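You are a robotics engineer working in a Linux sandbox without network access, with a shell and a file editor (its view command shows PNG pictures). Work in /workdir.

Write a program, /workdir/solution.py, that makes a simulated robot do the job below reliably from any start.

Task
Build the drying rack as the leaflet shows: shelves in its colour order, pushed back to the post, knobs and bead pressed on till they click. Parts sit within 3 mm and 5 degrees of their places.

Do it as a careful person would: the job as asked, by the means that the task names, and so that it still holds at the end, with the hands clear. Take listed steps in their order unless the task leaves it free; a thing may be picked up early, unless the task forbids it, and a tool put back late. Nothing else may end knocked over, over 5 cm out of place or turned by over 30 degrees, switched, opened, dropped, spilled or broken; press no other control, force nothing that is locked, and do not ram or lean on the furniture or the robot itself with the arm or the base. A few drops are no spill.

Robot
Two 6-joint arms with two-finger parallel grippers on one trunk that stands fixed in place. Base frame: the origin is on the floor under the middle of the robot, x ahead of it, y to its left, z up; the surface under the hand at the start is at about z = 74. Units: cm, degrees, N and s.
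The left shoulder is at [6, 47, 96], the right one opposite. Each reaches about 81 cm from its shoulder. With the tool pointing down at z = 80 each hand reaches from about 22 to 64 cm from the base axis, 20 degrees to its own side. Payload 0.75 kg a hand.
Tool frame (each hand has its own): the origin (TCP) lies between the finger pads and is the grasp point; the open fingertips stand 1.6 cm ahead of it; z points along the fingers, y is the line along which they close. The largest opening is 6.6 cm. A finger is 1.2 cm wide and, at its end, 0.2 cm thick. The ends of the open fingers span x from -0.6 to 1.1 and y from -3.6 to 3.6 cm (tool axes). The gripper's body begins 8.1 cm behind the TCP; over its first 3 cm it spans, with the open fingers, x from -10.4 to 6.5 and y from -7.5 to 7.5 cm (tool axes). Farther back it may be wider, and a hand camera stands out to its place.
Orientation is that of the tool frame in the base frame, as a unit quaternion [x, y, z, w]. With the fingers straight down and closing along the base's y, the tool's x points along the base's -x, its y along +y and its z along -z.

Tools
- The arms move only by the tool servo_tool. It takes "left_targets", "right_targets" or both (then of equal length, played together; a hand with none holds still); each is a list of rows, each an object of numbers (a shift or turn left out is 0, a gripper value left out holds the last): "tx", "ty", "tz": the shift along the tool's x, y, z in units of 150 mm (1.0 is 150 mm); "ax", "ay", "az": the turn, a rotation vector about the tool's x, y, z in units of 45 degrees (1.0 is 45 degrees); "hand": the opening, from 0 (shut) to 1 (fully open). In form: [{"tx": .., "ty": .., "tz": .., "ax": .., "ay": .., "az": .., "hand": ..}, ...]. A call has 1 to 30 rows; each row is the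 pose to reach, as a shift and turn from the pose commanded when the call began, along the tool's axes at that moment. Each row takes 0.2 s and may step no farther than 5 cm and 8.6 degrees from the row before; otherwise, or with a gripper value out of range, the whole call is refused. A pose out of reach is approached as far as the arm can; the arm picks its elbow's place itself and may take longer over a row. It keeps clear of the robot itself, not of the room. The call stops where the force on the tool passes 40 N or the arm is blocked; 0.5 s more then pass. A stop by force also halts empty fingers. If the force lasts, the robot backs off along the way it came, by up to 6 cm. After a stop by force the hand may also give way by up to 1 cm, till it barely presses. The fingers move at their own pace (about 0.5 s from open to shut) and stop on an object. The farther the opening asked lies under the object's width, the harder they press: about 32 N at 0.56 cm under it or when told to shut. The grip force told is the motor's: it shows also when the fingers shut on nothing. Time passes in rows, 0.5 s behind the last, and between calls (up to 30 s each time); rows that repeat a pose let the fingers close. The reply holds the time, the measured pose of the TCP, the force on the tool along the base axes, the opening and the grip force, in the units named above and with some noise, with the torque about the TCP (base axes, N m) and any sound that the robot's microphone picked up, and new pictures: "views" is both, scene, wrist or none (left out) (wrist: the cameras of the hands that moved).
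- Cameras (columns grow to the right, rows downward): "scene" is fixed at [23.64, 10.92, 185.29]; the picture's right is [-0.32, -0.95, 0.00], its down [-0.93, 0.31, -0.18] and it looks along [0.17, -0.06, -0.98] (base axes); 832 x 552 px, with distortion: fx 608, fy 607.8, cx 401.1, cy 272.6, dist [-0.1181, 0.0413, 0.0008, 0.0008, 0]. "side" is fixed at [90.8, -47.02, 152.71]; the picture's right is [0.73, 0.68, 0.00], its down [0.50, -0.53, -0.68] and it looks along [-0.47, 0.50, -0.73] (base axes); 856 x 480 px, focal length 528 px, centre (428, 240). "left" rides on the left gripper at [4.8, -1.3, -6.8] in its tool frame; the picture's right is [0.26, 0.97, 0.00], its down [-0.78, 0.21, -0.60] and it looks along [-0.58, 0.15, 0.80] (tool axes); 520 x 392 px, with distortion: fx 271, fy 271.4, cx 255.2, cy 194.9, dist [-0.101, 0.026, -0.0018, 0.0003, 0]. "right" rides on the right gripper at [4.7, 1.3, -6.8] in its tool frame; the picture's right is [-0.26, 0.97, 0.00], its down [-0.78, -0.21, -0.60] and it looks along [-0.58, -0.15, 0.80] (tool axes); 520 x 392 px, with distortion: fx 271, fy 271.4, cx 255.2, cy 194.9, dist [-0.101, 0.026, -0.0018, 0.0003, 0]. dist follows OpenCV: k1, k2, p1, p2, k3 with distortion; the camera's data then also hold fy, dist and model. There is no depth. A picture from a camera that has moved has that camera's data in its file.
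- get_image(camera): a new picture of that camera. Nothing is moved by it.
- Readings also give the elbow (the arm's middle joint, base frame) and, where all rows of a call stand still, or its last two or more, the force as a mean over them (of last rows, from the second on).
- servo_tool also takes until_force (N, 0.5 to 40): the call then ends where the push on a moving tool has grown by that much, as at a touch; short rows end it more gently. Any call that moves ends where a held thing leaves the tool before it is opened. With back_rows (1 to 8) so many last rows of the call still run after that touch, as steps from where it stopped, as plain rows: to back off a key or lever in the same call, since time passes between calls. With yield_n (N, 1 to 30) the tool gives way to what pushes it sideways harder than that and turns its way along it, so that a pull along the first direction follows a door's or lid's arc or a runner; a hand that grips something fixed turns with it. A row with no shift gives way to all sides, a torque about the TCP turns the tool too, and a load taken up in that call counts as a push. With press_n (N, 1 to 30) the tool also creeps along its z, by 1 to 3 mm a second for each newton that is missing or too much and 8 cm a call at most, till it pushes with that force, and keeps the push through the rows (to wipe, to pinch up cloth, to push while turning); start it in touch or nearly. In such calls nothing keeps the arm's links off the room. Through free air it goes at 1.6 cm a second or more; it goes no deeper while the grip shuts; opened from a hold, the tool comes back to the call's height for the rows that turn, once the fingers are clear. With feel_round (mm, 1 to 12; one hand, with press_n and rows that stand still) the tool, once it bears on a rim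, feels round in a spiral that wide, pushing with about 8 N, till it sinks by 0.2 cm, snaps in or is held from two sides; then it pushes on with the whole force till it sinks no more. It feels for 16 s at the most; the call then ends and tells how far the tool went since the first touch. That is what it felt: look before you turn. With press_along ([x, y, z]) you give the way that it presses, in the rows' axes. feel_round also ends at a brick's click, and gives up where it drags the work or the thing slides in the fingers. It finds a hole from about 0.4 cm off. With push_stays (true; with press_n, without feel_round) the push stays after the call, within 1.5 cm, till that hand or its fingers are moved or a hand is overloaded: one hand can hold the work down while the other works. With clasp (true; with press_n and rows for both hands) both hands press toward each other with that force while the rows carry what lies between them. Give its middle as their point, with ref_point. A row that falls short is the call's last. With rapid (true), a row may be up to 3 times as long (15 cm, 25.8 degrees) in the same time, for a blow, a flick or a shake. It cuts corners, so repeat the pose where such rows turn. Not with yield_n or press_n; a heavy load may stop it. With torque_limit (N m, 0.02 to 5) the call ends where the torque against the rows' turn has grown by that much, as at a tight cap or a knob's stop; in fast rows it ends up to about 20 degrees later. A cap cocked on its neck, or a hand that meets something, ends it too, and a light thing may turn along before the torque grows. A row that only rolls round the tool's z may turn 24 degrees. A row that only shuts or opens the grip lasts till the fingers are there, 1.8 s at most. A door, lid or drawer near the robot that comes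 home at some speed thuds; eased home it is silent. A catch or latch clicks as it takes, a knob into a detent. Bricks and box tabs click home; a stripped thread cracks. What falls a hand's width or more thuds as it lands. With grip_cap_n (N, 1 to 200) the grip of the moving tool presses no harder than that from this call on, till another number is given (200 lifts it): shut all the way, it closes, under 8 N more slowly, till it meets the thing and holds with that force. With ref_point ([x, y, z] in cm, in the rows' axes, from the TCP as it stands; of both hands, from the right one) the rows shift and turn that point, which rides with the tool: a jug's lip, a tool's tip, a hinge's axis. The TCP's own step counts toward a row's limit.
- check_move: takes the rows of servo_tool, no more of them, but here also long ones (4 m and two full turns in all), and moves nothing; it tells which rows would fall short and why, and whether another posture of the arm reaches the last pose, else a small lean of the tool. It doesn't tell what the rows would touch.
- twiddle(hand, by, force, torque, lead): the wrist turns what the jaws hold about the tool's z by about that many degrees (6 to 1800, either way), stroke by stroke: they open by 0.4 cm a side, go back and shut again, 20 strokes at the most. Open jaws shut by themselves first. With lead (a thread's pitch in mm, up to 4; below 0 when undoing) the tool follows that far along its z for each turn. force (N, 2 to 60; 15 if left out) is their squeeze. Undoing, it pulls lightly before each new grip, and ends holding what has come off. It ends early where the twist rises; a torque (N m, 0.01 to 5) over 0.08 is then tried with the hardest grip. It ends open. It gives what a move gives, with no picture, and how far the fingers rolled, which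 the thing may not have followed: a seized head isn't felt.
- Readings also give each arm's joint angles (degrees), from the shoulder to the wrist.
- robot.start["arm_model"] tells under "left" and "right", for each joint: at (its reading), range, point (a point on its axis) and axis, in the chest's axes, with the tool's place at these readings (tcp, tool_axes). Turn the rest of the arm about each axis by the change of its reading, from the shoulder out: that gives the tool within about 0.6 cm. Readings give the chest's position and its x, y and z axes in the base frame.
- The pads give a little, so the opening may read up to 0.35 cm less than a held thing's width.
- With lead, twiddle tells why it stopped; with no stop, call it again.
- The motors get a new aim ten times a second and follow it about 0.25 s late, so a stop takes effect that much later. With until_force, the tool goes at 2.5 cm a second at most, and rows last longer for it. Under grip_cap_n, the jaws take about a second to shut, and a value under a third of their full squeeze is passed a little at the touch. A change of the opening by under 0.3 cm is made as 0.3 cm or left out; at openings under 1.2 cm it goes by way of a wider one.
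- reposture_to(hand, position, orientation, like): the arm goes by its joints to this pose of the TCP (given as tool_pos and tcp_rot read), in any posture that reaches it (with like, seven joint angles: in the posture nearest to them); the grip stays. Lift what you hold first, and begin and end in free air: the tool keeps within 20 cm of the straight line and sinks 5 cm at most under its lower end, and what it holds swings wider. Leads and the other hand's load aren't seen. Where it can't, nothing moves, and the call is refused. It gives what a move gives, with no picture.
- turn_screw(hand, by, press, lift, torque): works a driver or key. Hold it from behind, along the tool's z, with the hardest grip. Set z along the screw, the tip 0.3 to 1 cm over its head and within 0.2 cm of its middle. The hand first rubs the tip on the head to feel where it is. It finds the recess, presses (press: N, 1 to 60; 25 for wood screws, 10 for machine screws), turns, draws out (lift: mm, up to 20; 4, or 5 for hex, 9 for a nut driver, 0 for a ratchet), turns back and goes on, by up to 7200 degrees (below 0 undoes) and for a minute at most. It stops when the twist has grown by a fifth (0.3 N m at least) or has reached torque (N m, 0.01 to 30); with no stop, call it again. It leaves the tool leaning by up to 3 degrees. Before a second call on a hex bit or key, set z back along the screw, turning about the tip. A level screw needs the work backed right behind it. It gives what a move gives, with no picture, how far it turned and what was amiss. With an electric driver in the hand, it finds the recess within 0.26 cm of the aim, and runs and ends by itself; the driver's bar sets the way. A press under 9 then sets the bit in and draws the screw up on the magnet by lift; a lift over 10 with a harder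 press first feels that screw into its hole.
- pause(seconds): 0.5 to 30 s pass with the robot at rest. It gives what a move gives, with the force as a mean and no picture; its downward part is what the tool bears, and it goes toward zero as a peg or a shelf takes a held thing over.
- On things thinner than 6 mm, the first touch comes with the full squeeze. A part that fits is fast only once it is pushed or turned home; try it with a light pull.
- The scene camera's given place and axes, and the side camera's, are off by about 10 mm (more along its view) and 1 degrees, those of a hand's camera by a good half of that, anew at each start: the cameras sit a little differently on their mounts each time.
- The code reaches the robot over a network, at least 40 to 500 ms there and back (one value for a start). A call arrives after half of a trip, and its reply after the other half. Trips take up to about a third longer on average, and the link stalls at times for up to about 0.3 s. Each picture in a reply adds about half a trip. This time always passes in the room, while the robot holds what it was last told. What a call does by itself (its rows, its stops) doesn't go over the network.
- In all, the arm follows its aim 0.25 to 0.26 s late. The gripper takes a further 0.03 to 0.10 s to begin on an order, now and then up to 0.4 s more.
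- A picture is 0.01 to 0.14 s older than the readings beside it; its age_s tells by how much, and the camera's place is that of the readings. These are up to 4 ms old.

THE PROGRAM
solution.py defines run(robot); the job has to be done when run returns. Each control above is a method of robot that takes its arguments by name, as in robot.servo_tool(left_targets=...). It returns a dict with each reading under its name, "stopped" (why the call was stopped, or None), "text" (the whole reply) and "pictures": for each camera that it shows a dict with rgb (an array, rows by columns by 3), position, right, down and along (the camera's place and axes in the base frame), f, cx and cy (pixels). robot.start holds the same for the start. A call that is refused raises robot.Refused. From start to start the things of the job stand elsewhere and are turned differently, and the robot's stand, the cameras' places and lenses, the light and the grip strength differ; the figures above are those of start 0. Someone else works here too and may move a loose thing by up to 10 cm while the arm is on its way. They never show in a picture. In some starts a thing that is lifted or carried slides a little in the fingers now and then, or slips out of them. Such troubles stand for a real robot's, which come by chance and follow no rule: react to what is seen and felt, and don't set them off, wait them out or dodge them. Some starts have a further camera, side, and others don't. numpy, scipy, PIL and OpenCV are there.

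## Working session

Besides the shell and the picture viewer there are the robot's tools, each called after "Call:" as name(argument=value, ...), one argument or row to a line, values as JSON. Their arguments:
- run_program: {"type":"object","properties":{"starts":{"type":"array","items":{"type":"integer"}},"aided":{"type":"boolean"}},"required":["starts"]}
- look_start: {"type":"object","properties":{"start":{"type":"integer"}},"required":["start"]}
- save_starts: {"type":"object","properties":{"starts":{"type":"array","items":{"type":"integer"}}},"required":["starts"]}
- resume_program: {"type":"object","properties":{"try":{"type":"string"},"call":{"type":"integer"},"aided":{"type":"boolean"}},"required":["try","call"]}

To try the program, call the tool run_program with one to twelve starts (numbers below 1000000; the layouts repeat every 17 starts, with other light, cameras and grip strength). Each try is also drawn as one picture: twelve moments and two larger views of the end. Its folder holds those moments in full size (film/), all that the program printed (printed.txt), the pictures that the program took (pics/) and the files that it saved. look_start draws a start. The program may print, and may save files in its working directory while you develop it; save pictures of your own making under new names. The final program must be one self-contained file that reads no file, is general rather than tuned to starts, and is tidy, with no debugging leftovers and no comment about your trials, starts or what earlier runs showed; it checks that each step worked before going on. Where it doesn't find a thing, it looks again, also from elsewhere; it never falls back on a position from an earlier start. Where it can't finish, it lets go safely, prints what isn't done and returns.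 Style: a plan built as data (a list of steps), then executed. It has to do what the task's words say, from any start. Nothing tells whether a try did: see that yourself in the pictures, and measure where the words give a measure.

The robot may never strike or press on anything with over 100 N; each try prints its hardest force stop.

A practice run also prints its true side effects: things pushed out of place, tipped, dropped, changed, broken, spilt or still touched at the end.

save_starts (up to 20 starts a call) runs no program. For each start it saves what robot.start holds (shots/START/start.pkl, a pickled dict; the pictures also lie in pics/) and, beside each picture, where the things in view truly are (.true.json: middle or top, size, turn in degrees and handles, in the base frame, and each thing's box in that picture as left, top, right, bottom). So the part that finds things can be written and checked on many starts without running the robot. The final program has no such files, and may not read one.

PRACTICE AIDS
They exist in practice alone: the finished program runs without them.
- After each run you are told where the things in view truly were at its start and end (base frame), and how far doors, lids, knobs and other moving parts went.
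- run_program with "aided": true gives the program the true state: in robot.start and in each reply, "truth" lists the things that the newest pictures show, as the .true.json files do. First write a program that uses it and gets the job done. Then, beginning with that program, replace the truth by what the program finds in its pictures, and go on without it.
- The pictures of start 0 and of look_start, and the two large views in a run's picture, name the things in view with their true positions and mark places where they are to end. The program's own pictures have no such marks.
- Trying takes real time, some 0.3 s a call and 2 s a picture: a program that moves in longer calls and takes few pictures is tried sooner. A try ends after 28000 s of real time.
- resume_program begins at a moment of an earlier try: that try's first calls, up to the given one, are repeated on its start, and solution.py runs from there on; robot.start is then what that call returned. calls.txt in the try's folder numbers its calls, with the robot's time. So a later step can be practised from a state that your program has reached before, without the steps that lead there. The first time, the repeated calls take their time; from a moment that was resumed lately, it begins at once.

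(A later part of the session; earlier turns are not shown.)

```bash
cd /workdir; sed -n 1,420p src/m_rack.py
```

```text
# ---------------------------------------------------------- building the rack

SWAY = 0.6
SAG = 0.08
SHY = 0.09
STROKE = 1.1 * np.array([1, 1, 0.75, 0.55, 0.35, 0.16, 0])
PECK_RADII = (0.1, 0.17, 0.27, 0.12, 0.38)
WIGGLE = np.r_[np.linspace(0.08, 0.26, 14), 0.13, 0]
BASE_FRONT = (0, -BASE[1], -0.9)
PANELS = ("left panel", "right panel")
PANEL_FRONT = (0, -6.3, 0)
RAIL_FRONT = (0, -4.85, 0)
PIVOTED = spread((0.03, 0.005, 0.03), (0.1, 2, 0.1))
LOOSE = {"yoke": spread((0.7, 0.05, 0.5), (0.7, 1.5, 0.7)), "rod": spread((1.2, 0.1, 0.2), (0.7, 3, 0.7)),
         "shelf": spread((0.08, 1.0, 0.12), (1.5, 0.7, 0.7)) + hinged(RAIL_FRONT, (6, 0, 0))}
NUDGED = {"base": spread((0.03, 0.03, 0.005), (0.03, 0.03, 0.15)), "yoke": spread((0.2, 0.02, 0.02), 0.1),
          "rod": spread((0.1, 0.04, 0.03), 0.2),
          "shelf": spread((0.03, 0.1, 0.02), (0.3, 0.1, 0.3)) + hinged(RAIL_FRONT, (0.7, 0, 0))}


@dataclass
class Gate:
    """An opening that a part's nose has to find, so far short of the seat, and where it is checked on its way on.

    The opening is made of the edges within reach of a point of the parent.
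    A firm rim bears pressing; another may give way so far at a touch.
    """
    short: float
    stops: tuple
    middle: tuple
    reach: tuple
    firm: bool = False
    give: float = 0.0


@dataclass
class Seat:
    """Where a part belongs: its pose on its parent, and the way along which its nose goes in.

    The other hand's camera looks at the sights, along the sight way. If the part ends short,
    it is pushed at its tail. What slides is held up, with its nose down.
    """
    parent: str
    pose: np.ndarray
    way: np.ndarray
    nose: tuple
    tail: tuple
    gates: list
    sights: list
    sight_way: tuple
    standoff: float = 3.0
    slides: bool = False

    def before(self, short):
        """The part's pose on its parent so far short of the seat."""
        T = moved(self.pose, -self.way * short)
        if self.slides and short > 0:
            nose = shift(*self.nose)
            T = moved(T, EZ * min(0.55, short * 0.5)) @ nose @ turn(EX, -min(6.0, short) * DEG) @ inv(nose)
        return T

    def shorts(self):
        first = self.gates[0].short
        return [0, first / 3, first / 1.5, first, first + self.standoff]


def panel_seat(side):
    x = side * SLOT_X
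    return Seat("base", shift(x, SLOT_Y, 0), -EZ, (0, 0, -TENON), (0, 0, EAR_TOP),
                [Gate(TENON, (TENON - 0.5, -0.1), (x, SLOT_Y, 0), (0.8, 3.4, 0.1), True)],
                [(x, -3.8, 0), (x, 2.2, 0), (x, -6.3, 3), (x, 4.7, 3), (x, -6.3, 9), (0, -7.6, 0)], (side * 0.7, 0.7, -0.6))


def shelf_seat(level):
    z = RAILS[level]
    return Seat("base", shift(0, POST_Y - POST[0] - SHELF_HALF, z), EY, (0, SHELF_HALF, 0), (0, TONGUE_END, 0.2),
                [Gate(11.4, (10.2, 7.5, 4, 1, 0.04), (0, -6.3, z + 1), (7, 1.5, 3))],
                [(x, y, z + 1.6) for y in (-6.6, -10) for x in (-5, 5)], (0, 0.6, -0.8), 1.6, True)


def knob_seat(colour):
    peg = PEG_TOP - SHELF_HIGH
    return Seat(colour + " shelf", shift(0, PEG_Y, SHELF_HIGH + KNOB[1]), -EZ, (0, 0, -KNOB[1]), (0, -0.25, KNOB[1]),
                [Gate(peg, (peg - 0.45,), (0, PEG_Y, 1), (2, 2, 2), give=0.35)],
                [(0, PEG_Y, PEG_TOP + 0.1), (-1.7, PEG_Y, 1), (1.7, PEG_Y, 1), (-4, -SHELF_HALF, 1), (4, -SHELF_HALF, 1)],
                (0, 0.5, -0.4), 2.2)


ROD_HIGH = EAR_HOLE - PANEL_TOP - PLATE
EARS = np.array([(x, y, EAR_TOP) for y in (-1.7, 1.7) for x in (-SLOT_X, SLOT_X)])
SEATS = {
    "left panel": panel_seat(-1),
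    "right panel": panel_seat(1),
    "post": Seat("base", shift(0, POST_Y, -POST_DEPTH), -EZ, (0, 0, 0), (0, 0, POST[1]),
                 [Gate(POST_DEPTH, (POST_DEPTH - 0.45, 0.1), (0, POST_Y, 0), (1, 1, 0.1), True)],
                 [(0, POST_Y, 0), (0, POST_Y, 3), (0, POST_Y, 7)], (0, 0.7, -0.7)),
    "yoke": Seat("base", shift(0, SLOT_Y, PANEL_TOP + PLATE), -EZ, (0, 0, -PLATE), (0, 0, PLATE),
                 [Gate(EAR_TOP - PANEL_TOP, (4.3, 3.2, 0), (0, SLOT_Y, EAR_TOP), (8, 2, 3.5))],
                 [*EARS + [0, SLOT_Y, -1.5], *[(x, -3.4, EAR_TOP + 1.2) for x in (-8, 0, 8)]], (0.3, 1, -0.35)),
    "rod": Seat("yoke", frame((-SLOT_X - PLATE, 0, ROD_HIGH), EX, EZ), EX, (0, 0, ROD_LENGTH), (0, 0, -ROD_HEAD),
                [Gate(ROD_LENGTH, (14.1, 13.0, 8.5, 4.2), (-SLOT_X, 0, ROD_HIGH), (1, 2, 2)),
                 Gate(ROD_LENGTH - 2 * SLOT_X, (1.9, 0.7), (SLOT_X, 0, ROD_HIGH), (1, 2, 2))],
                [*[(x, -0.5, ROD_HIGH) for x in (-8.6, -10, -13, 0, 4)], *EARS - EZ * PANEL_TOP, (-8, -2.6, 0), (8, -2.6, 0)],
                (0.3, 0.9, -0.3), 2.5),
    "bead": Seat("rod", shift(z=ROD_LENGTH - ROD_TIP + BEAD[1]), -EZ, (0, 0, -BEAD[1]), (0, 0, BEAD[1]),
                 [Gate(ROD_TIP, (ROD_TIP - 0.7,), (0, 0, ROD_LENGTH), (0.6, 0.6, 1.6))],
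                 [(0, 0, ROD_LENGTH + z) for z in (0.3, 1.5, -3)], (0.1, 0.9, -0.3), 2.5),
}
BETWEEN_HANDS = Boxes.of((-5, 5, -12, 12, EAR_TOP + 2, 45))


class Builder(Seeker):
    """The steps of the leaflet."""

    def __init__(self, robot):
        super().__init__(robot)
        self.seats, self.colours, self.clicked, self.heavy = dict(SEATS), (), set(), set()
        self.sites, self.engaged, self.misses = None, None, {name: [] for name in KINDS}

    def take_order(self):
        """Give each shelf the seat that the leaflet shows it in."""
        self.colours = self.read_leaflet()
        for level, colour in enumerate(self.colours):
            self.seats[colour + " shelf"], self.seats[colour + " knob"] = shelf_seat(level), knob_seat(colour)

    # The base

    def base_boxes(self, places):
        return KINDS["base"].boxes.at([self.base_at(p) for p in places])

    def base_room(self, places, without=()):
        """How clear the base is of everything else on the table at each (x, y, yaw)."""
        others = [self.boxes(n) for n in self.things() if n not in ("base", *without) and not self.belief.holder(n)]
        return self.base_boxes(places).room(Boxes.join(others))

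    def in_the_way(self, *places):
        """The shelves and knobs that lie where the base is to go."""
        boxes = self.base_boxes(places)
        return [name for name in self.things() if name in COLOURED and boxes.room(self.boxes(name)).min() < 0.7]

    @staticmethod
    def base_at(place):
        return flat(place[0], place[1], TABLE + BASE[2], place[2])

    def in_rack(self, name, short=0.0):
        """The pose that a part is to have on the base."""
        return np.eye(4) if name == "base" else self.in_rack(self.seats[name].parent) @ self.seats[name].before(short)

    def effort(self, place, names, limit):
        """How hard it is to fit some parts to a base at this place, reckoned up to a limit."""
        total, base, order, away = 0.0, self.base_at(place), list(self.seats), self.in_the_way(place)
        for name in names:
            if total >= limit:
                break
            done = ["base"] + order[:order.index(name)]
            rack = [KINDS[other].boxes.at(base @ self.in_rack(other)) for other in done]
            path = [base @ self.in_rack(name, d) for d in self.seats[name].shorts()[::2]]
            putting = taking = self.options(name, path, more=rack, without=done + away)
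            if putting and name not in away:
                taking = self.options(name, lifted(self.belief.pose(name)), more=rack, without=done + away)
            ways = [taking[key][0] + putting[key][0] for key in taking if key in putting]
            if taking and name not in SOCKETS:
                ways.append(AWKWARD + sum(min(cost for cost, _ in found.values()) for found in (taking, putting)))
            total += min(ways, default=AWKWARD * (4 if putting else 8)) * (2 if name == "post" else 1)
        return total

    def push_effort(self, place):
        """How hard it is to push the base back from a place."""
        base = self.base_at(place)
        tools = moved(pokes(base[:3, 1], OPEN)[0], apply(base, BASE_FRONT))
        lines = np.stack([moved(tools, -3.0 * base[:3, 1]), tools], 1)
        uprights = [KINDS[name].boxes.at(base @ self.in_rack(name)) for name in SOCKETS]
        spaces = [self.space(hand, OPEN, without=["base", *SOCKETS, *COLOURED], more=uprights, alone=True) for hand in SIDE]
        return 0.5 + 0.3 * min(self.rate(space, lines).min() for space in spaces)

    def best_sites(self, heavy):
        """Where the base best stands, with its front toward the robot: while it takes its uprights, and from then on.

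        Of the things that may lie in its way, those in heavy cannot be moved.
        """
        light = set(COLOURED) - heavy
        places = np.array([(x, y, FACING + a * DEG) for x in np.arange(42, 55, 1.5) for y in np.arange(-18, 18.1, 1.5)
                           for a in range(-24, 25, 8)])
        places = places[self.base_room(places, light) > 1.0]
        if not len(places):
            raise Trouble("there is no room for the base")
        x, y, yaw = places.T
        costs = ((x - 44) / 5) ** 2 + ((y - 1) / 8) ** 2 + ((yaw - FACING) / (20 * DEG)) ** 2
        least, best = np.inf, None
        for cost, last in sorted(zip(costs, places), key=lambda item: item[0])[:150]:
            cost += self.effort(last, ["yoke", "rod"] + [colour + " shelf" for colour in self.colours], least - cost)
            for nearer in (0, 4, 7, 10):
                first = last - nearer * heading(last[2] + np.pi / 2)
                if cost < least and self.base_room([first], light)[0] > 1.0:
                    total = cost + 2.5 * len(self.in_the_way(*self.lane(first, last)))
                    total += self.push_effort(first) + 3 * max(1.8 - self.base_room([last], light)[0], 0) if nearer else 0
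                    total += self.effort(first, list(SOCKETS)[::-1], least - total)
                    if total < least:
                        least, best = total, (first, last)
        trace("note", "site cost %.1f nearer %.0f %s" % (least, norm(best[0] - best[1]), self.in_the_way(*self.lane(*best))))
        return best

    @staticmethod
    def lane(first, last):
        """Places of the base that cover its way from one site to the other, and the fingers that push it."""
        return [first, last] + ([first + 3 * unit(first - last)] if norm(first - last) else [])

    def clear_sites(self):
        """Choose where the base is to stand, and move what lies there."""
        for hold in list(self.holds.values()):
            self.put_aside(hold)
        self.sites = self.best_sites(self.heavy)
        self.reserved = self.base_boxes(self.lane(*self.sites)).columns(1.0)
        for name in self.in_the_way(*self.lane(*self.sites)):
            self.heavy.add(name)
            self.locate(name)
            self.move_away(name)

    def base_path(self, site):
        """Poses along which the base can slide and turn to the site."""
        T = self.belief.pose("base")
        start = np.r_[T[:2, 3], site[2] + wrap(yaw_of(T) - site[2])]
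        middle = np.mean([self.belief.pose(hand + " board")[1, 3] for hand in SIDE])
        nodes = [start, site] + [np.array([x, middle + dy, yaw]) for x in np.arange(39, 55, 3.0)
                                 for dy in (-1.5, 0, 1.5) for yaw in (start[2], site[2])]
        least = min(0.7, self.base_room([start])[0] - 0.1)

        def length(a, b):
            return norm((a - b) * [1, 1, 9]) + 0.5 + max(0, a[0] + b[0] - 88) * abs(a[2] - b[2])

        def between(a, b):
            count = int(norm((a - b) * [1, 1, 14]) / 1.2) + 1
            return [a + (b - a) * (k + 1) / count for k in range(count)]

        for need in (max(least, 0.7), least, least - 0.5):
            path = shortest_path([[length(a, b) for a in nodes] for b in nodes],
                                 lambda i, j: self.base_room(between(nodes[i], nodes[j])).min() >= need)
            if path:
                return [self.base_at(p) for i, j in zip(path, path[1:]) for p in between(nodes[i], nodes[j])]
        raise Trouble("there is no room to turn the base")

    def square_base(self, within=0.9):
        """Slide the base, by one of its slots, to its first site."""
        if self.sites is None or self.base_room(self.sites).min() < 0:
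            self.clear_sites()
        site = self.sites[0]
        trace("note", "site %s" % site)
        for _ in range(7):
            now = self.belief.pose("base")
            cm, angle = gap(now, self.base_at(site))
            if cm < within and angle < 4.4 * DEG * within:
                return
            path, best, within = self.base_path(site), None, 0.9
            for hand in self.free_hands(now[:3, 3]):
                space = self.space(hand, 3.0, without=["base"], alone=True)
                for grip in KINDS["base"].grips:
                    tools = np.array([now] + path) @ grip.tool
                    postures, good = line_postures(hand, np.stack([backed(tools, HOVER), tools], 1).reshape(-1, 4, 4))
                    good = np.logical_and.accumulate(good & (space.room(postures) > 0))
                    count = good.sum() // 2 - 1
                    if count > 0:
                        worth = 10 * count / len(path) - grip.cost - 0.3 * strain(postures[good]).max()
                        if best is None or worth > best[0]:
                            best = worth, count, Hold("base", hand, grip, np.eye(4), np.eye(4))
            if best is None:
                raise Trouble("no hand can move the base")
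            _, count, hold = best
            trace("note", "drag %s %d/%d cost %.2f" % (hold.hand, count, len(path), hold.grip.cost))
            self.drag(hold, path[:count])
        raise Trouble("the base did not come to its site")

    def drag(self, hold, path):
        """Slide the base along a path. It may twist in the fingers, which are set square to it again to let go."""
        hand = hold.hand
        self.make_way(hand, [T @ hold.grip.tool for T in path[::4] + path[-1:]])
        self.take(hold)
        poses = [moved(T @ inv(self.belief.local["base"]), EZ * 0.1) for T in path]
        self.arms.run(hand, self.arms.readings(hand, poses), free=False)
        self.arms.line(hand, poses[-1], free=False)
        self.belief.loosen("base", self.eyes.in_fingers("base", spread(0.3, 6)))
        self.belief.attach("base", None)
        self.belief.assume(None, "base", path[-1], FLAT)
        self.eyes.look(hand, "base")
        self.arms.line(hand, self.belief.pose("base") @ hold.grip.tool, 0.4, free=False)
        self.let_go(hold)
        self.belief.loosen("base", spread((0.3, 0.3, 0.1), (1, 1, 3)))
        self.belief.assume(None, "base", path[-1], FLAT)
        self.arms.grip(hand, OPEN)
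        if not self.eyes.look(hand, "base"):
            raise Missing("base")

    def push_base(self):
        """Push the base back to its last site, where there is room before it for the shelves. Open fingers keep it square."""
        site = self.base_at(self.sites[1])
        way = site[:3, 1]
        for _ in range(4):
            if way @ (site - self.belief.pose("base"))[:3, 3] < 0.9:
                self.reserved = Boxes.of()
                return
            hand, tip = self.touch("base", BASE_FRONT, way)
            tool = self.arms.tool(hand)
            self.arms.creep(hand, moved(tool, apply(site, BASE_FRONT) - apply(tool, tip)), tip, 0.25, 0.3)
            self.belief.local["base"] = moved(site, (apply(self.arms.tool(hand), tip) - apply(site, BASE_FRONT)) * [1, 1, 0])
            self.belief.loosen("base", spread((0.5, 0.3, 0.02), (0.1, 0.1, 2.5)))
            self.draw_back(hand, way)
            if not self.eyes.look(hand, "base"):
                raise Missing("base")
        raise Trouble("the base did not come to its site")

    # Parts that go into a seat

    def seated(self, name, short=0.0):
        """The part's pose in the room when it is so far short of its seat."""
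        seat = self.seats[name]
        return self.belief.pose(seat.parent) @ seat.before(short)

    def way(self, name):
        seat = self.seats[name]
        return self.belief.pose(seat.parent)[:3, :3] @ seat.way

    def focus(self, hold, gate):
        """Have the eyes mind the part's nose, and the mouth that it has to find."""
        name, seat = hold.name, self.seats[hold.name]
        back = inv(self.in_rack(seat.parent))
        rack = {other: back @ self.in_rack(other) for other in self.things() if self.belief.rides(other, "base")}
        self.eyes.mind("mouth", seat.parent, rack, gate.middle, gate.reach, (0.1, 0.1, 0.05))
        self.eyes.mind("nose", name, {name: np.eye(4)}, apply(inv(hold.put), seat.nose), 3.5, 0.015)

    def nose(self, hold):
        """The part's nose in the tool's frame."""
        return apply(self.belief.pose("nose", hold.hand) @ inv(hold.put), self.seats[hold.name].nose)

    def tool_for(self, hold, short, aside=(0, 0)):
        """The tool's pose when the part is so far short of its seat, with its nose a little beside its way.

        A part that already runs through one opening is swung about it. It also swings in the
        fingers then, which the tool follows only a little way.
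        """
        seat, way = self.seats[hold.name], self.way(hold.name)
        T, step = self.belief.pose("mouth") @ seat.before(short), self.across(hold.name) @ aside
        depth = seat.gates[0].short - short
        tool = inv(self.belief.pose("nose", hold.hand))
        if len(seat.gates) == 1 or depth <= 4:
            return moved(T, step) @ hold.put @ tool
        pivot, pads = apply(T, seat.nose) - way * depth, FINGERTIP - 0.7 * EZ
        swung = rotvec((inv(tool) @ hold.take @ hold.grip.tool)[:3, :3])[1]
        tool = tool @ pose(pads, about(1, swung - np.clip(swung, -8 * DEG, 8 * DEG))) @ pose(-pads)
        return pose(pivot, rot(np.cross(way, step) / depth)) @ pose(-pivot) @ T @ hold.put @ tool

    def across(self, name):
        """Two directions across a part's way in; the second is upward if the way is level."""
        return frame((0, 0, 0), self.way(name), (0.1, 0.1, 1))[:3, :2]

    def is_level(self, name):
        return abs(self.way(name)[2]) < 0.5

    def sway(self, name):
        """How far the rack's top has given way to a part, beyond the play of its joints."""
        parent = self.seats[name].parent
        given = self.belief.pose(parent) - self.belief.pose("base") @ self.in_rack(parent)
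        return max(0.0, self.way(name) @ given[:3, 3] - SWAY)

    def short(self, hold):
        """How far the part's nose is short of its seat."""
        seat = self.seats[hold.name]
        home = apply(self.belief.pose("mouth") @ seat.pose, seat.nose)
        return float(self.way(hold.name) @ (home - apply(self.arms.tool(hold.hand), self.nose(hold))))

    def beside(self, hold, aside=(0, 0)):
        """How far the part's nose is beside where it is wanted."""
        return norm(self.arms.miss(hold.hand, self.tool_for(hold, self.short(hold), aside), self.nose(hold)))

    def fetch(self, name, hands=tuple(SIDE), more=()):
        """Take a part such that it can go into its seat; where one hold will not do, set it down in between."""
        def path():
            return [self.seated(name, d) for d in self.seats[name].shorts()]

        for hold in list(self.holds.values()):
            if hold.name == name and self.suit(hold, path(), more):
                return hold
            self.put_aside(hold)
        self.locate(name)
        for _ in range(6):
            hold, spot = self.choose(name, path(), hands, more)
            stuck = self.placed(name)
            self.take(hold)
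            (self.draw_out if stuck else self.lift)(hold)
            if spot is None:
                return hold
            self.set_down(hold, spot)
        raise Trouble("the %s cannot be taken as it has to be" % name)

    def draw_out(self, hold):
        """Draw a held part out of its seat along its own line, as it is."""
        name, seat, T = hold.name, self.seats[hold.name], self.belief.pose(hold.name)
        axis = T[:3, :3] @ (seat.way @ seat.pose[:3, :3])
        homes = self.seated(name), self.belief.pose("base") @ self.in_rack(name)
        out = seat.shorts()[-1] - min(self.way(name) @ (home - T)[:3, 3] for home in homes)
        goal = moved(self.arms.tool(hold.hand), -axis * np.sign(axis @ self.way(name)) * max(out, 0))
        self.arms.line(hold.hand, goal, 0.7, free=False)

    def bring(self, hold):
        """Carry the part before its seat, and tell which cameras look on."""
        name, hand, seat = hold.name, hold.hand, self.seats[hold.name]
        self.focus(hold, seat.gates[0])
        poses, cameras = [self.tool_for(hold, d) for d in seat.shorts()], [hand]
        parent, opening = self.belief.pose(seat.parent), self.arms.opening[hand]
        sweep = self.sweep(hand, poses + [backed(poses[0], HOVER), moved(poses[-1], EZ * 5)], opening + SPARE)
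        loads = KINDS[name].boxes.at([T @ self.belief.local[name] for T in poses])
        way = self.belief.pose("base")[:3, :3] @ seat.sight_way
        if self.watch(OTHER[hand], apply(parent, seat.sights), 19, way, [sweep, loads],
                      [self.sweep(hand, poses[3:4], opening)], self.misses[name][-2:]):
            cameras.append(OTHER[hand])
        else:
            self.make_way(hand, poses)
        if seat.slides:
            above = moved(poses[-1], EZ * max(0.0, PLATFORM + 3 - self.seated(name)[2, 3]))
            self.travel(hand, moved(above, -self.way(name) * 1.5))
            self.sight(hold, [hand])
            self.arms.line(hand, moved(self.tool_for(hold, seat.shorts()[-1]), EZ * 1.5), 1.5)
```

```bash
cd /workdir; sed -n 420,820p src/m_rack.py
```

```text
            self.arms.line(hand, moved(self.tool_for(hold, seat.shorts()[-1]), EZ * 1.5), 1.5)
        else:
            self.travel(hand, poses[-1])
        self.engaged = hold
        self.sight(hold, cameras, "base", details=["mouth"])
        return cameras

    def marks(self, name, *more):
        """The things that show where a part's seat is; they may have been nudged."""
        marks = list(dict.fromkeys([*more, self.seats[name].parent]))
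        for mark in marks:
            self.belief.loosen(mark, NUDGED[mark.split()[-1]])
        if name == "bead":
            self.belief.assume("yoke", "rod", self.seats["rod"].before(0.1), spread((0.2, 50, 50), 50))
        return marks

    def sight(self, hold, cameras, *more, details=()):
        """See how the part lies to its seat."""
        name = hold.name
        marks = self.marks(name, *more)
        details = [*details, *["nose"] * bool(KINDS[name].shape.radius > 7 and name != "yoke" and "shelf" not in name)]
        self.belief.loosen(name, self.eyes.in_fingers(name, spread((0.015, 0.005, 0.015), (0.1, 0.3, 0.1))))
        looks = [self.eyes.verdicts(camera, *marks, name, *details) for camera in cameras]
        trace("nose", self, hold)
        if not any(look[name] for look in looks):
            raise Trouble("the %s cannot be seen in the fingers" % name)
        gone = [mark for mark in marks if {look[mark] for look in looks} - {None} == {False}]
        if more and marks[-1] in gone:
            raise Missing(gone[0])

    def along(self, hold, shorts, aside=(0, 0), free=False):
        """Take the part through points of its way in."""
        poses, way = [self.tool_for(hold, d, aside) for d in shorts], self.way(hold.name)
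        point = self.nose(hold) if self.is_level(hold.name) else None
        path = self.arms.readings(hold.hand, poses, point, None if self.seats[hold.name].slides else way)
        self.arms.run(hold.hand, path, free=free)

    def wiggle(self, hold, gate, aside, turned):
        """Move the nose about where it is held up, pressing lightly, and on a firm rim harder toward the end."""
        name, hand = hold.name, hold.hand
        way, nose, middle = self.way(name), self.nose(hold), self.tool_for(hold, self.short(hold), aside)
        radii = np.insert(WIGGLE, -2, [0.24] * 10 * gate.firm)
        crosswise = name == "rod" and self.short(hold) < gate.short - 0.5
        circles = np.array([radius * heading((2.4 if crosswise else 0.95) * k + turned)[:2] for k, radius in enumerate(radii)])
        path = self.arms.readings(hand, moved(middle, circles @ self.across(name).T), nose, way)
        newtons = np.maximum(1.6, np.linspace(-2, 4.5, len(path)) * gate.firm)
        self.arms.run(hand, path + np.outer(newtons, self.arms.strained(hand, path[0], nose, way)), free=False)
        self.belief.loosen(name, self.eyes.in_fingers(name, spread((0.03, 0.005, 0.03), (0.1, 0.8, 0.1))))

    def aim(self, hold, gate, aside, cameras):
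        """Draw the nose back and bring it to the brink of an opening, until it is seen to stand before it."""
        brink = gate.short + (0.6 if self.is_level(hold.name) else 1.0)
        for _ in range(3):
            self.along(hold, np.r_[np.arange(self.short(hold), brink + STROKE[0], 0.7)[1:], brink + STROKE], aside, free=True)
            self.sight(hold, cameras)
            if self.beside(hold, aside) < 0.25 and self.short(hold) > gate.short + 0.1:
                break

    def advance(self, hold, gate, short, aside, cameras):
        """Take the part on along its way in; False if something holds it up."""
        for attempt, over in enumerate((0, 0.15, 0.4, 0.7)):
            before = self.short(hold)
            aim = short - over * (before < gate.short - 0.35)
            self.along(hold, np.linspace(before, aim, 6 if before - short < 1.5 else 9)[1:], aside, hold.name == "rod" and not attempt)
            for _ in range(0 if gate.firm else 2 if gate.give else 1):
                lag = self.short(hold) - gate.short + gate.give
                if lag > 0.12:
                    aim -= min(lag, 0.6) + 0.1
                    self.along(hold, np.linspace(self.short(hold), aim, 5)[1:], aside)
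            trace("nose", self, hold)
            if self.short(hold) > short + 0.25 and gate.firm:
                self.belief.loosen(hold.name, self.eyes.in_fingers(hold.name, PIVOTED))
            self.sight(hold, cameras)
            if self.short(hold) < short + 0.25:
                return True
            if attempt or abs(self.short(hold) - gate.short) < 0.2 or self.sway(hold.name) > 0.4:
                self.wiggle(hold, gate, aside, 2.4 * attempt)
                trace("note", "wiggled")
                self.sight(hold, cameras)
                if self.short(hold) < short + 0.25:
                    return True
                if self.short(hold) > gate.short - (0.35 if attempt else 0.1) or self.sway(hold.name) > 0.6:
                    return False
        return self.short(hold) < short + 0.6

    def feel_rim(self, hold, gate, camera):
        """A nose that is held up by a rim tells how high the rim is, which a camera cannot tell from how far it is."""
        belief, seat = self.belief, self.seats[hold.name]
        error = self.short(hold) - gate.short
        if 0.12 < error < 0.45:
            sight = unit(belief.pose(camera + " camera", seat.parent)[:3, 3] - gate.middle)
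            belief.loosen("mouth", np.pad(np.outer(sight, sight) + 0.3 * np.outer(seat.way, seat.way), (0, 3)) * error ** 2)
            row = seat.way @ lever(belief.pose(hold.hand, "mouth")[:3, :3] @ self.nose(hold)
                                   + (belief.pose(hold.hand, "mouth") - belief.pose("nose", "mouth"))[:3, 3])[:3]
            belief.learn("mouth", "nose", np.outer(row, row) / 0.06 ** 2, row * error / 0.06 ** 2)
            trace("note", "rim %.2f -> %.2f" % (error, self.short(hold) - gate.short))

    def insert(self, hold, cameras):
        """Take the part in by sight; where its nose meets a rim, it is drawn back and tried a little aside."""
        for number, gate in enumerate(self.seats[hold.name].gates):
            if number:
                self.focus(hold, gate)
                self.sight(hold, cameras, details=["mouth"])
            misses = self.misses[hold.name]
            for aside in pecks(PECK_RADII[len(misses) % len(PECK_RADII)]) + (0, SAG * self.is_level(hold.name)):
                trace("note", "peck %s %.1f %s mouth %s" % (hold.name, gate.short, aside, self.belief.local["mouth"][:3, 3]))
                self.aim(hold, gate, aside, cameras)
                if self.sway(hold.name) > 0.7:
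                    raise Missing("base", "has been pushed away")
                inside = (all(self.advance(hold, gate, short, aside, cameras) for short in gate.stops)
                          or self.short(hold) < min(gate.stops[-1] + 1.0, gate.short - 0.6))
                if inside and (not is_small(hold.name) or self.beside(hold) < 0.35):
                    break
                if gate.firm:
                    self.feel_rim(hold, gate, cameras[-1])
                    if self.space(hold.hand, hold.grip.width, alone=True).room([self.arms.posture(hold.hand)])[0] < -0.2:
                        raise Trouble("the %s has turned in the fingers" % hold.name)
            else:
                misses.append(self.belief.pose(cameras[-1] + " camera")[:3, 3])
                raise Trouble("the %s does not go in" % hold.name)
        if self.sway(hold.name) > 0.2:
            self.along(hold, self.short(hold) + np.linspace(0, min(self.sway(hold.name) + 0.2, 1.0), 6)[1:])
            self.sight(hold, cameras)

    def leave(self, hold, cameras, pressed=False):
        """Let go of a part in its seat, and see how it sits. Under a pressed part the seat has given way, and comes back."""
        name, seat, belief, self.engaged = hold.name, self.seats[hold.name], self.belief, None
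        belief.local[name] = belief.pose(seat.parent, hold.hand) @ seat.before(0.15) if pressed else belief.local[name] @ inv(hold.put)
        self.eyes.slack[name] = LOOSE.get(name.split()[-1], spread(0.05 + 0.7 * np.abs(seat.way), 1.5))
        self.let_go(hold, seat.parent)
        belief.loosen(name, spread(0.15, 0.5))
        belief.assume(seat.parent, name, seat.pose, self.eyes.slack[name] + spread(5 * np.abs(seat.way), 0))
        self.inspect(name, cameras)

    def inspect(self, name, cameras, enough=all):
        """See how a part sits in its seat. Of a small one it is the click that tells."""
        seat = self.seats[name]
        marks = self.marks(name)
        self.belief.loosen(name, spread(0.03 + 0.3 * np.abs(seat.way), 0.5))
        seen = [name in self.eyes.look(camera, *marks, name) for camera in cameras]
        trace("seat", name, offset(seat.pose, self.belief.local[name]))
        if not enough(seen) and not is_small(name):
            raise Missing(name)

    def guesses(self, camera, view, name):
        """A part that was left in its seat may also be anywhere along its way in."""
        found = super().guesses(camera, view, name)
        if self.placed(name) and not is_small(name):
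            way, droop = self.way(name), np.cross(EZ, self.way(name)) * 6 * DEG
            for short in np.arange(0, self.seats[name].gates[0].short, 1.0):
                found += [(0.5, nudge(self.seated(name), np.r_[-way * short, droop * k]))
                          for k in ((-1, 0, 1) if self.is_level(name) else (0,))]
        return found

    def find(self, name):
        """Look for a thing. A part that is still on its way in stays with its parent, as does a small one that lies nowhere else."""
        if not self.placed(name):
            return super().find(name)
        seat = self.seats[name]
        try:
            super().find(name)
        except Trouble:
            if not is_small(name):
                raise
            self.belief.put(name, seat.before(0.3), spread(0.2, 3), seat.parent)
        d = offset(self.seated(name), self.belief.pose(name))
        beside = norm(d[:3] if is_small(name) else np.cross(self.way(name), d[:3]))
        if (beside < 2 or seat.slides and norm(d[:2]) < 4) and norm(d[3:]) < 15 * DEG:
            self.belief.attach(name, seat.parent)
            if not self.stuck(name):
                self.belief.loosen(name, spread(beside, 0))
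                self.belief.assume(seat.parent, name, seat.pose, spread(0.1 + 50 * np.abs(seat.way), 1.5))

    def lack(self, name):
        """How far a part that has been let go is short of its seat."""
        seat = self.seats[name]
        return float(seat.way @ (seat.pose - self.belief.local[name])[:3, 3])

    def push_home(self, name, within=0.25):
        """Push a part on with the fingertips until it is no more than a little short of its seat."""
        seat = self.seats[name]
        for extra in (0, 0.2, 0.5, 0.9):
            if self.lack(name) < within:
                return
            for hold in list(self.holds.values()):
                self.put_aside(hold)
            depth = self.lack(name) - SHY * seat.slides
            hand, _ = self.touch(name, seat.tail, self.way(name), depth=depth + extra)
            self.draw_back(hand, self.way(name))
            self.belief.local[name] = moved(self.belief.local[name], seat.way * depth)
            self.inspect(name, [hand])
        if self.lack(name) > 0.28:
            raise Trouble("the %s does not go home" % name)

    def placed(self, name):
        return name in self.seats and self.belief.parent.get(name) == self.seats[name].parent

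    def stuck(self, name):
        """Whether a part that has been let go is too far out to be pushed home."""
        gates = self.seats[name].gates
        return self.lack(name) > (gates[0].short - 0.4 if len(gates) == 1 else gates[-1].short - 1.2)

    def fit(self, name):
        """Take a part and put it into its seat."""
        if not any(map(self.placed, self.seats)):
            self.square_base(2.5)
        if not self.placed(name) or self.stuck(name):
            hold = self.fetch(name)
            cameras = self.bring(hold)
            self.insert(hold, cameras)
            self.leave(hold, cameras)
        self.push_home(name)
        if not self.is_level(name):
            self.join(name)

    def join(self, name):
        """A part that cannot shift in its seat is seen as one with its parent from now on."""
        seat = self.seats[name]
        self.eyes.joined.setdefault(seat.parent, {})[name] = seat.pose
        self.belief.loosen(name, spread(0.1, 0.5))
        self.belief.assume(seat.parent, name, seat.pose, spread(0.02, 0.1))

    # Parts that click on

    def press(self, name, points, most, course=None):
        """Press a part on harder and harder until there is a click.

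        Of the points that ride with the tools, the first presses and goes along the course; a second one holds against it.
        """
        arms, way, first = self.arms, self.way(name), next(iter(points))
        course = way if course is None else course
        goals = {hand: arms.tool(hand) for hand in points}
        trims = {hand: np.zeros(6) for hand in points}
        aims = {hand: self.belief.joints[hand] for hand in points}
        start, clicks, sunk = goals[first], arms.clicks, 0.0
        for newtons in np.arange(2, most + 1, 2):
            paths = {}
            goals[first] = moved(start, course * sunk / (course @ way))
            for hand, point in points.items():
                trims[hand] += 0.6 * offset(arms.tool(hand), goals[hand])
                aim = arms.readings(hand, [nudge(goals[hand], trims[hand])], point)[0]
                aim = aim + arms.strained(hand, aim, point, way * newtons * (1 if hand == first else -1))
                paths[hand], aims[hand] = list(np.linspace(aims[hand], aim, 4)[1:]), aim
            reply = arms.play(paths, free=False)
            sunk = -way @ arms.miss(first, start, points[first])
            trace("press", self, sunk, newtons, goals)
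            if arms.clicks > clicks or sunk > (2.6 if len(points) == 1 else 1.4) or any(
                    norm(reply[hand + "_contact_force"]) > 35 for hand in points):
                break
        arms.play({hand: list(np.linspace(aims[hand], self.belief.joints[hand], 7)[1:]) for hand in points}, free=False)

    def clicks_home(self, name, action):
        """Do something to a part that is not yet fast, and note whether it has clicked."""
        clicks = self.arms.clicks
        try:
            if name not in self.clicked:
                action()
        finally:
            if self.arms.clicks > clicks:
                self.clicked.add(name)

    def fit_bead(self):
        """Press the bead onto the rod, whose head the left hand holds against it."""
        apart, way = [BETWEEN_HANDS.at(self.belief.pose("base"))], self.way("bead")

        def back_rod():
            depth = self.lack("rod") - 0.05
            points = dict([self.touch("rod", self.seats["rod"].tail, -way, ["left"], apart, depth)])
            self.belief.local["rod"] = moved(self.belief.local["rod"], self.seats["rod"].way * max(depth, 0))
            return points

        def put_on():
            hold = self.fetch("bead", ["right"], apart)
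            self.aim(hold, self.seats["bead"].gates[0], (0, 0), self.bring(hold))
            backing = back_rod()
            self.insert(hold, ["right"])
            self.press("bead", {"right": self.nose(hold), **backing}, 4)
            self.leave(hold, ["right"])
            self.draw_back("left", -way)

        def press_end():
            backing = back_rod()
            _, tip = self.touch("bead", self.seats["bead"].tail, way, ["right"], apart)
            self.press("bead", {"right": tip, **backing}, 30)
            self.draw_back("right", way)
            self.draw_back("left", -way)

        self.fit("rod")
        self.eyes.slack["rod"] = spread((0.25, 0.1, 0.2), (0.7, 3, 0.7))
        for action in (press_end,) if self.placed("bead") else (put_on, press_end):
            self.clicks_home("bead", action)
            self.inspect("rod", ["left"])
        if "bead" not in self.clicked:
            raise Missing("bead", "has not clicked")
        self.join("bead")
        self.push_home("rod", 0.15)
        self.join("yoke")

    def fit_shelf(self, level):
        self.fit(self.colours[level] + " shelf")

    def fit_knob(self, level):
        """Press a knob onto its shelf, which tips forward under it and is pushed back to the post afterwards."""
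        name, shelf = self.colours[level] + " knob", self.colours[level] + " shelf"

        def put_on():
            hold = self.fetch(name)
            cameras = self.bring(hold)
            self.insert(hold, cameras)
            self.press(name, {hold.hand: self.nose(hold)}, 14)
            self.leave(hold, cameras, True)
            self.inspect(shelf, cameras)

        def press_top():
            way = self.way(name)
            hand, tip = self.touch(name, self.seats[name].tail, way)
            self.press(name, {hand: tip}, 30, way - 0.45 * self.way(shelf))
            self.draw_back(hand, way)
            self.inspect(shelf, [hand])

        self.fit(shelf)
        if not self.placed(name):
            self.clicks_home(name, put_on)
        self.clicks_home(name, press_top)
        self.push_home(shelf)
        if name not in self.clicked:
            raise Missing(name, "has not clicked")
        self.join(name)

    # The finished rack

    def pull_back(self, name):
        """Draw a shelf that has gone too far and tips the post back to its seat; False if the fingers cannot get at it."""
        options, arms, way = self.options(name, [self.belief.pose(name)]), self.arms, self.way(name)
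        if not options:
            return False
        hand, number = min(options, key=lambda key: options[key][0])
        hold = Hold(name, hand, KINDS[name].grips[number], np.eye(4), np.eye(4))
        try:
            self.pinch(hold)
        except Missing:
            return False
        back = self.lack(name) - SHY
        arms.creep(hand, moved(arms.tool(hand), way * back), FINGERTIP, 0.1, SHY)
        self.belief.local[name] = moved(self.belief.local[name], self.seats[name].way * back)
        arms.line(hand, arms.tool(hand), free=False)
        self.withdraw(hold)
        arms.grip(hand, OPEN)
        return True

    def set_right(self, name, within, more):
        """Push or draw a part to its seat; True if it was there. The lower a shelf is, the more it tips the post by going too far."""
        seat, lack = self.seats[name], self.lack(name)
        if seat.slides and -lack > within * min((seat.pose[2, 3] + POST_DEPTH) / 10, 1) + more and self.pull_back(name):
            return False
        self.push_home(name, within + more)
        return abs(lack) < within + more

    def face_rack(self):
        """Bring a camera to either side of the rack. Tell which look on, and how far the rack's top leans forward."""
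        belief, base, cameras = self.belief, self.belief.pose("base"), []
        belief.loosen("base", spread((0.3, 0.3, 0.01), (0.03, 0.03, 1)))
        for detail, names, cm in (("foot", ["base"], 0.002), ("top", [*PANELS, "yoke"], 0.03)):
            self.eyes.mind(detail, "base", {name: self.in_rack(name) for name in names}, (0, 0, 0), np.inf, cm)
        belief.loosen("top", hinged(PANEL_FRONT, (1.2, 0.8, 0.3)))
        for hand, side in SIDE.items():
            sights = [(-side * x, y, z) for x, y, z in ((1.7, -11, 2), (1.7, -11, 12), (7.5, -1, 18), (5, -6, 6))]
            if self.watch(hand, apply(base, sights), 22, base[:3, :3] @ (side, 0.7, -0.5)) and self.eyes.look(hand, "foot", "top"):
                cameras.append(hand)
        if not cameras:
            raise Missing("base")
        trace("note", "lean %.2f" % -apply(belief.local["top"], EZ * EAR_HOLE)[1])
        return cameras, -apply(belief.local["top"], EZ * EAR_HOLE)[1]

    def straighten(self):
        """Press the rack's top down again, by the yoke, where a knob's pressing has levered it up."""
        seat, way = self.seats["yoke"], self.way("yoke")
        self.belief.put("yoke", self.belief.local["top"] @ seat.pose, spread(0.1, 1), "base")
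        try:
            hand, tip = self.touch("yoke", (0, -1.7, PLATE), way)
            self.press("yoke", {hand: tip}, 10)
            self.draw_back(hand, way)
        finally:
            self.belief.put("yoke", seat.pose, spread(0.05, 0.2), "base")

    def check(self, level):
        """Look the rack over, and set right what has shifted. Shelves that were found right before are given more leeway."""
        *older, newest = [colour + " shelf" for colour in self.colours[:level + 1]]
        names = *older, newest, "rod"
        for name in (*older, newest):
            self.fit(name)
        for within in (0.17, 0.19, 0.21, 0.22, 0.23):
            cameras, lean = self.face_rack()
            if lean > 0.24:
                self.straighten()
                continue
            for name in names:
                self.inspect(name, cameras, any)
            if all([self.set_right(name, within, 0.06 * (name in older)) for name in names]):
                return
        raise Trouble("parts do not stay in their places")
```

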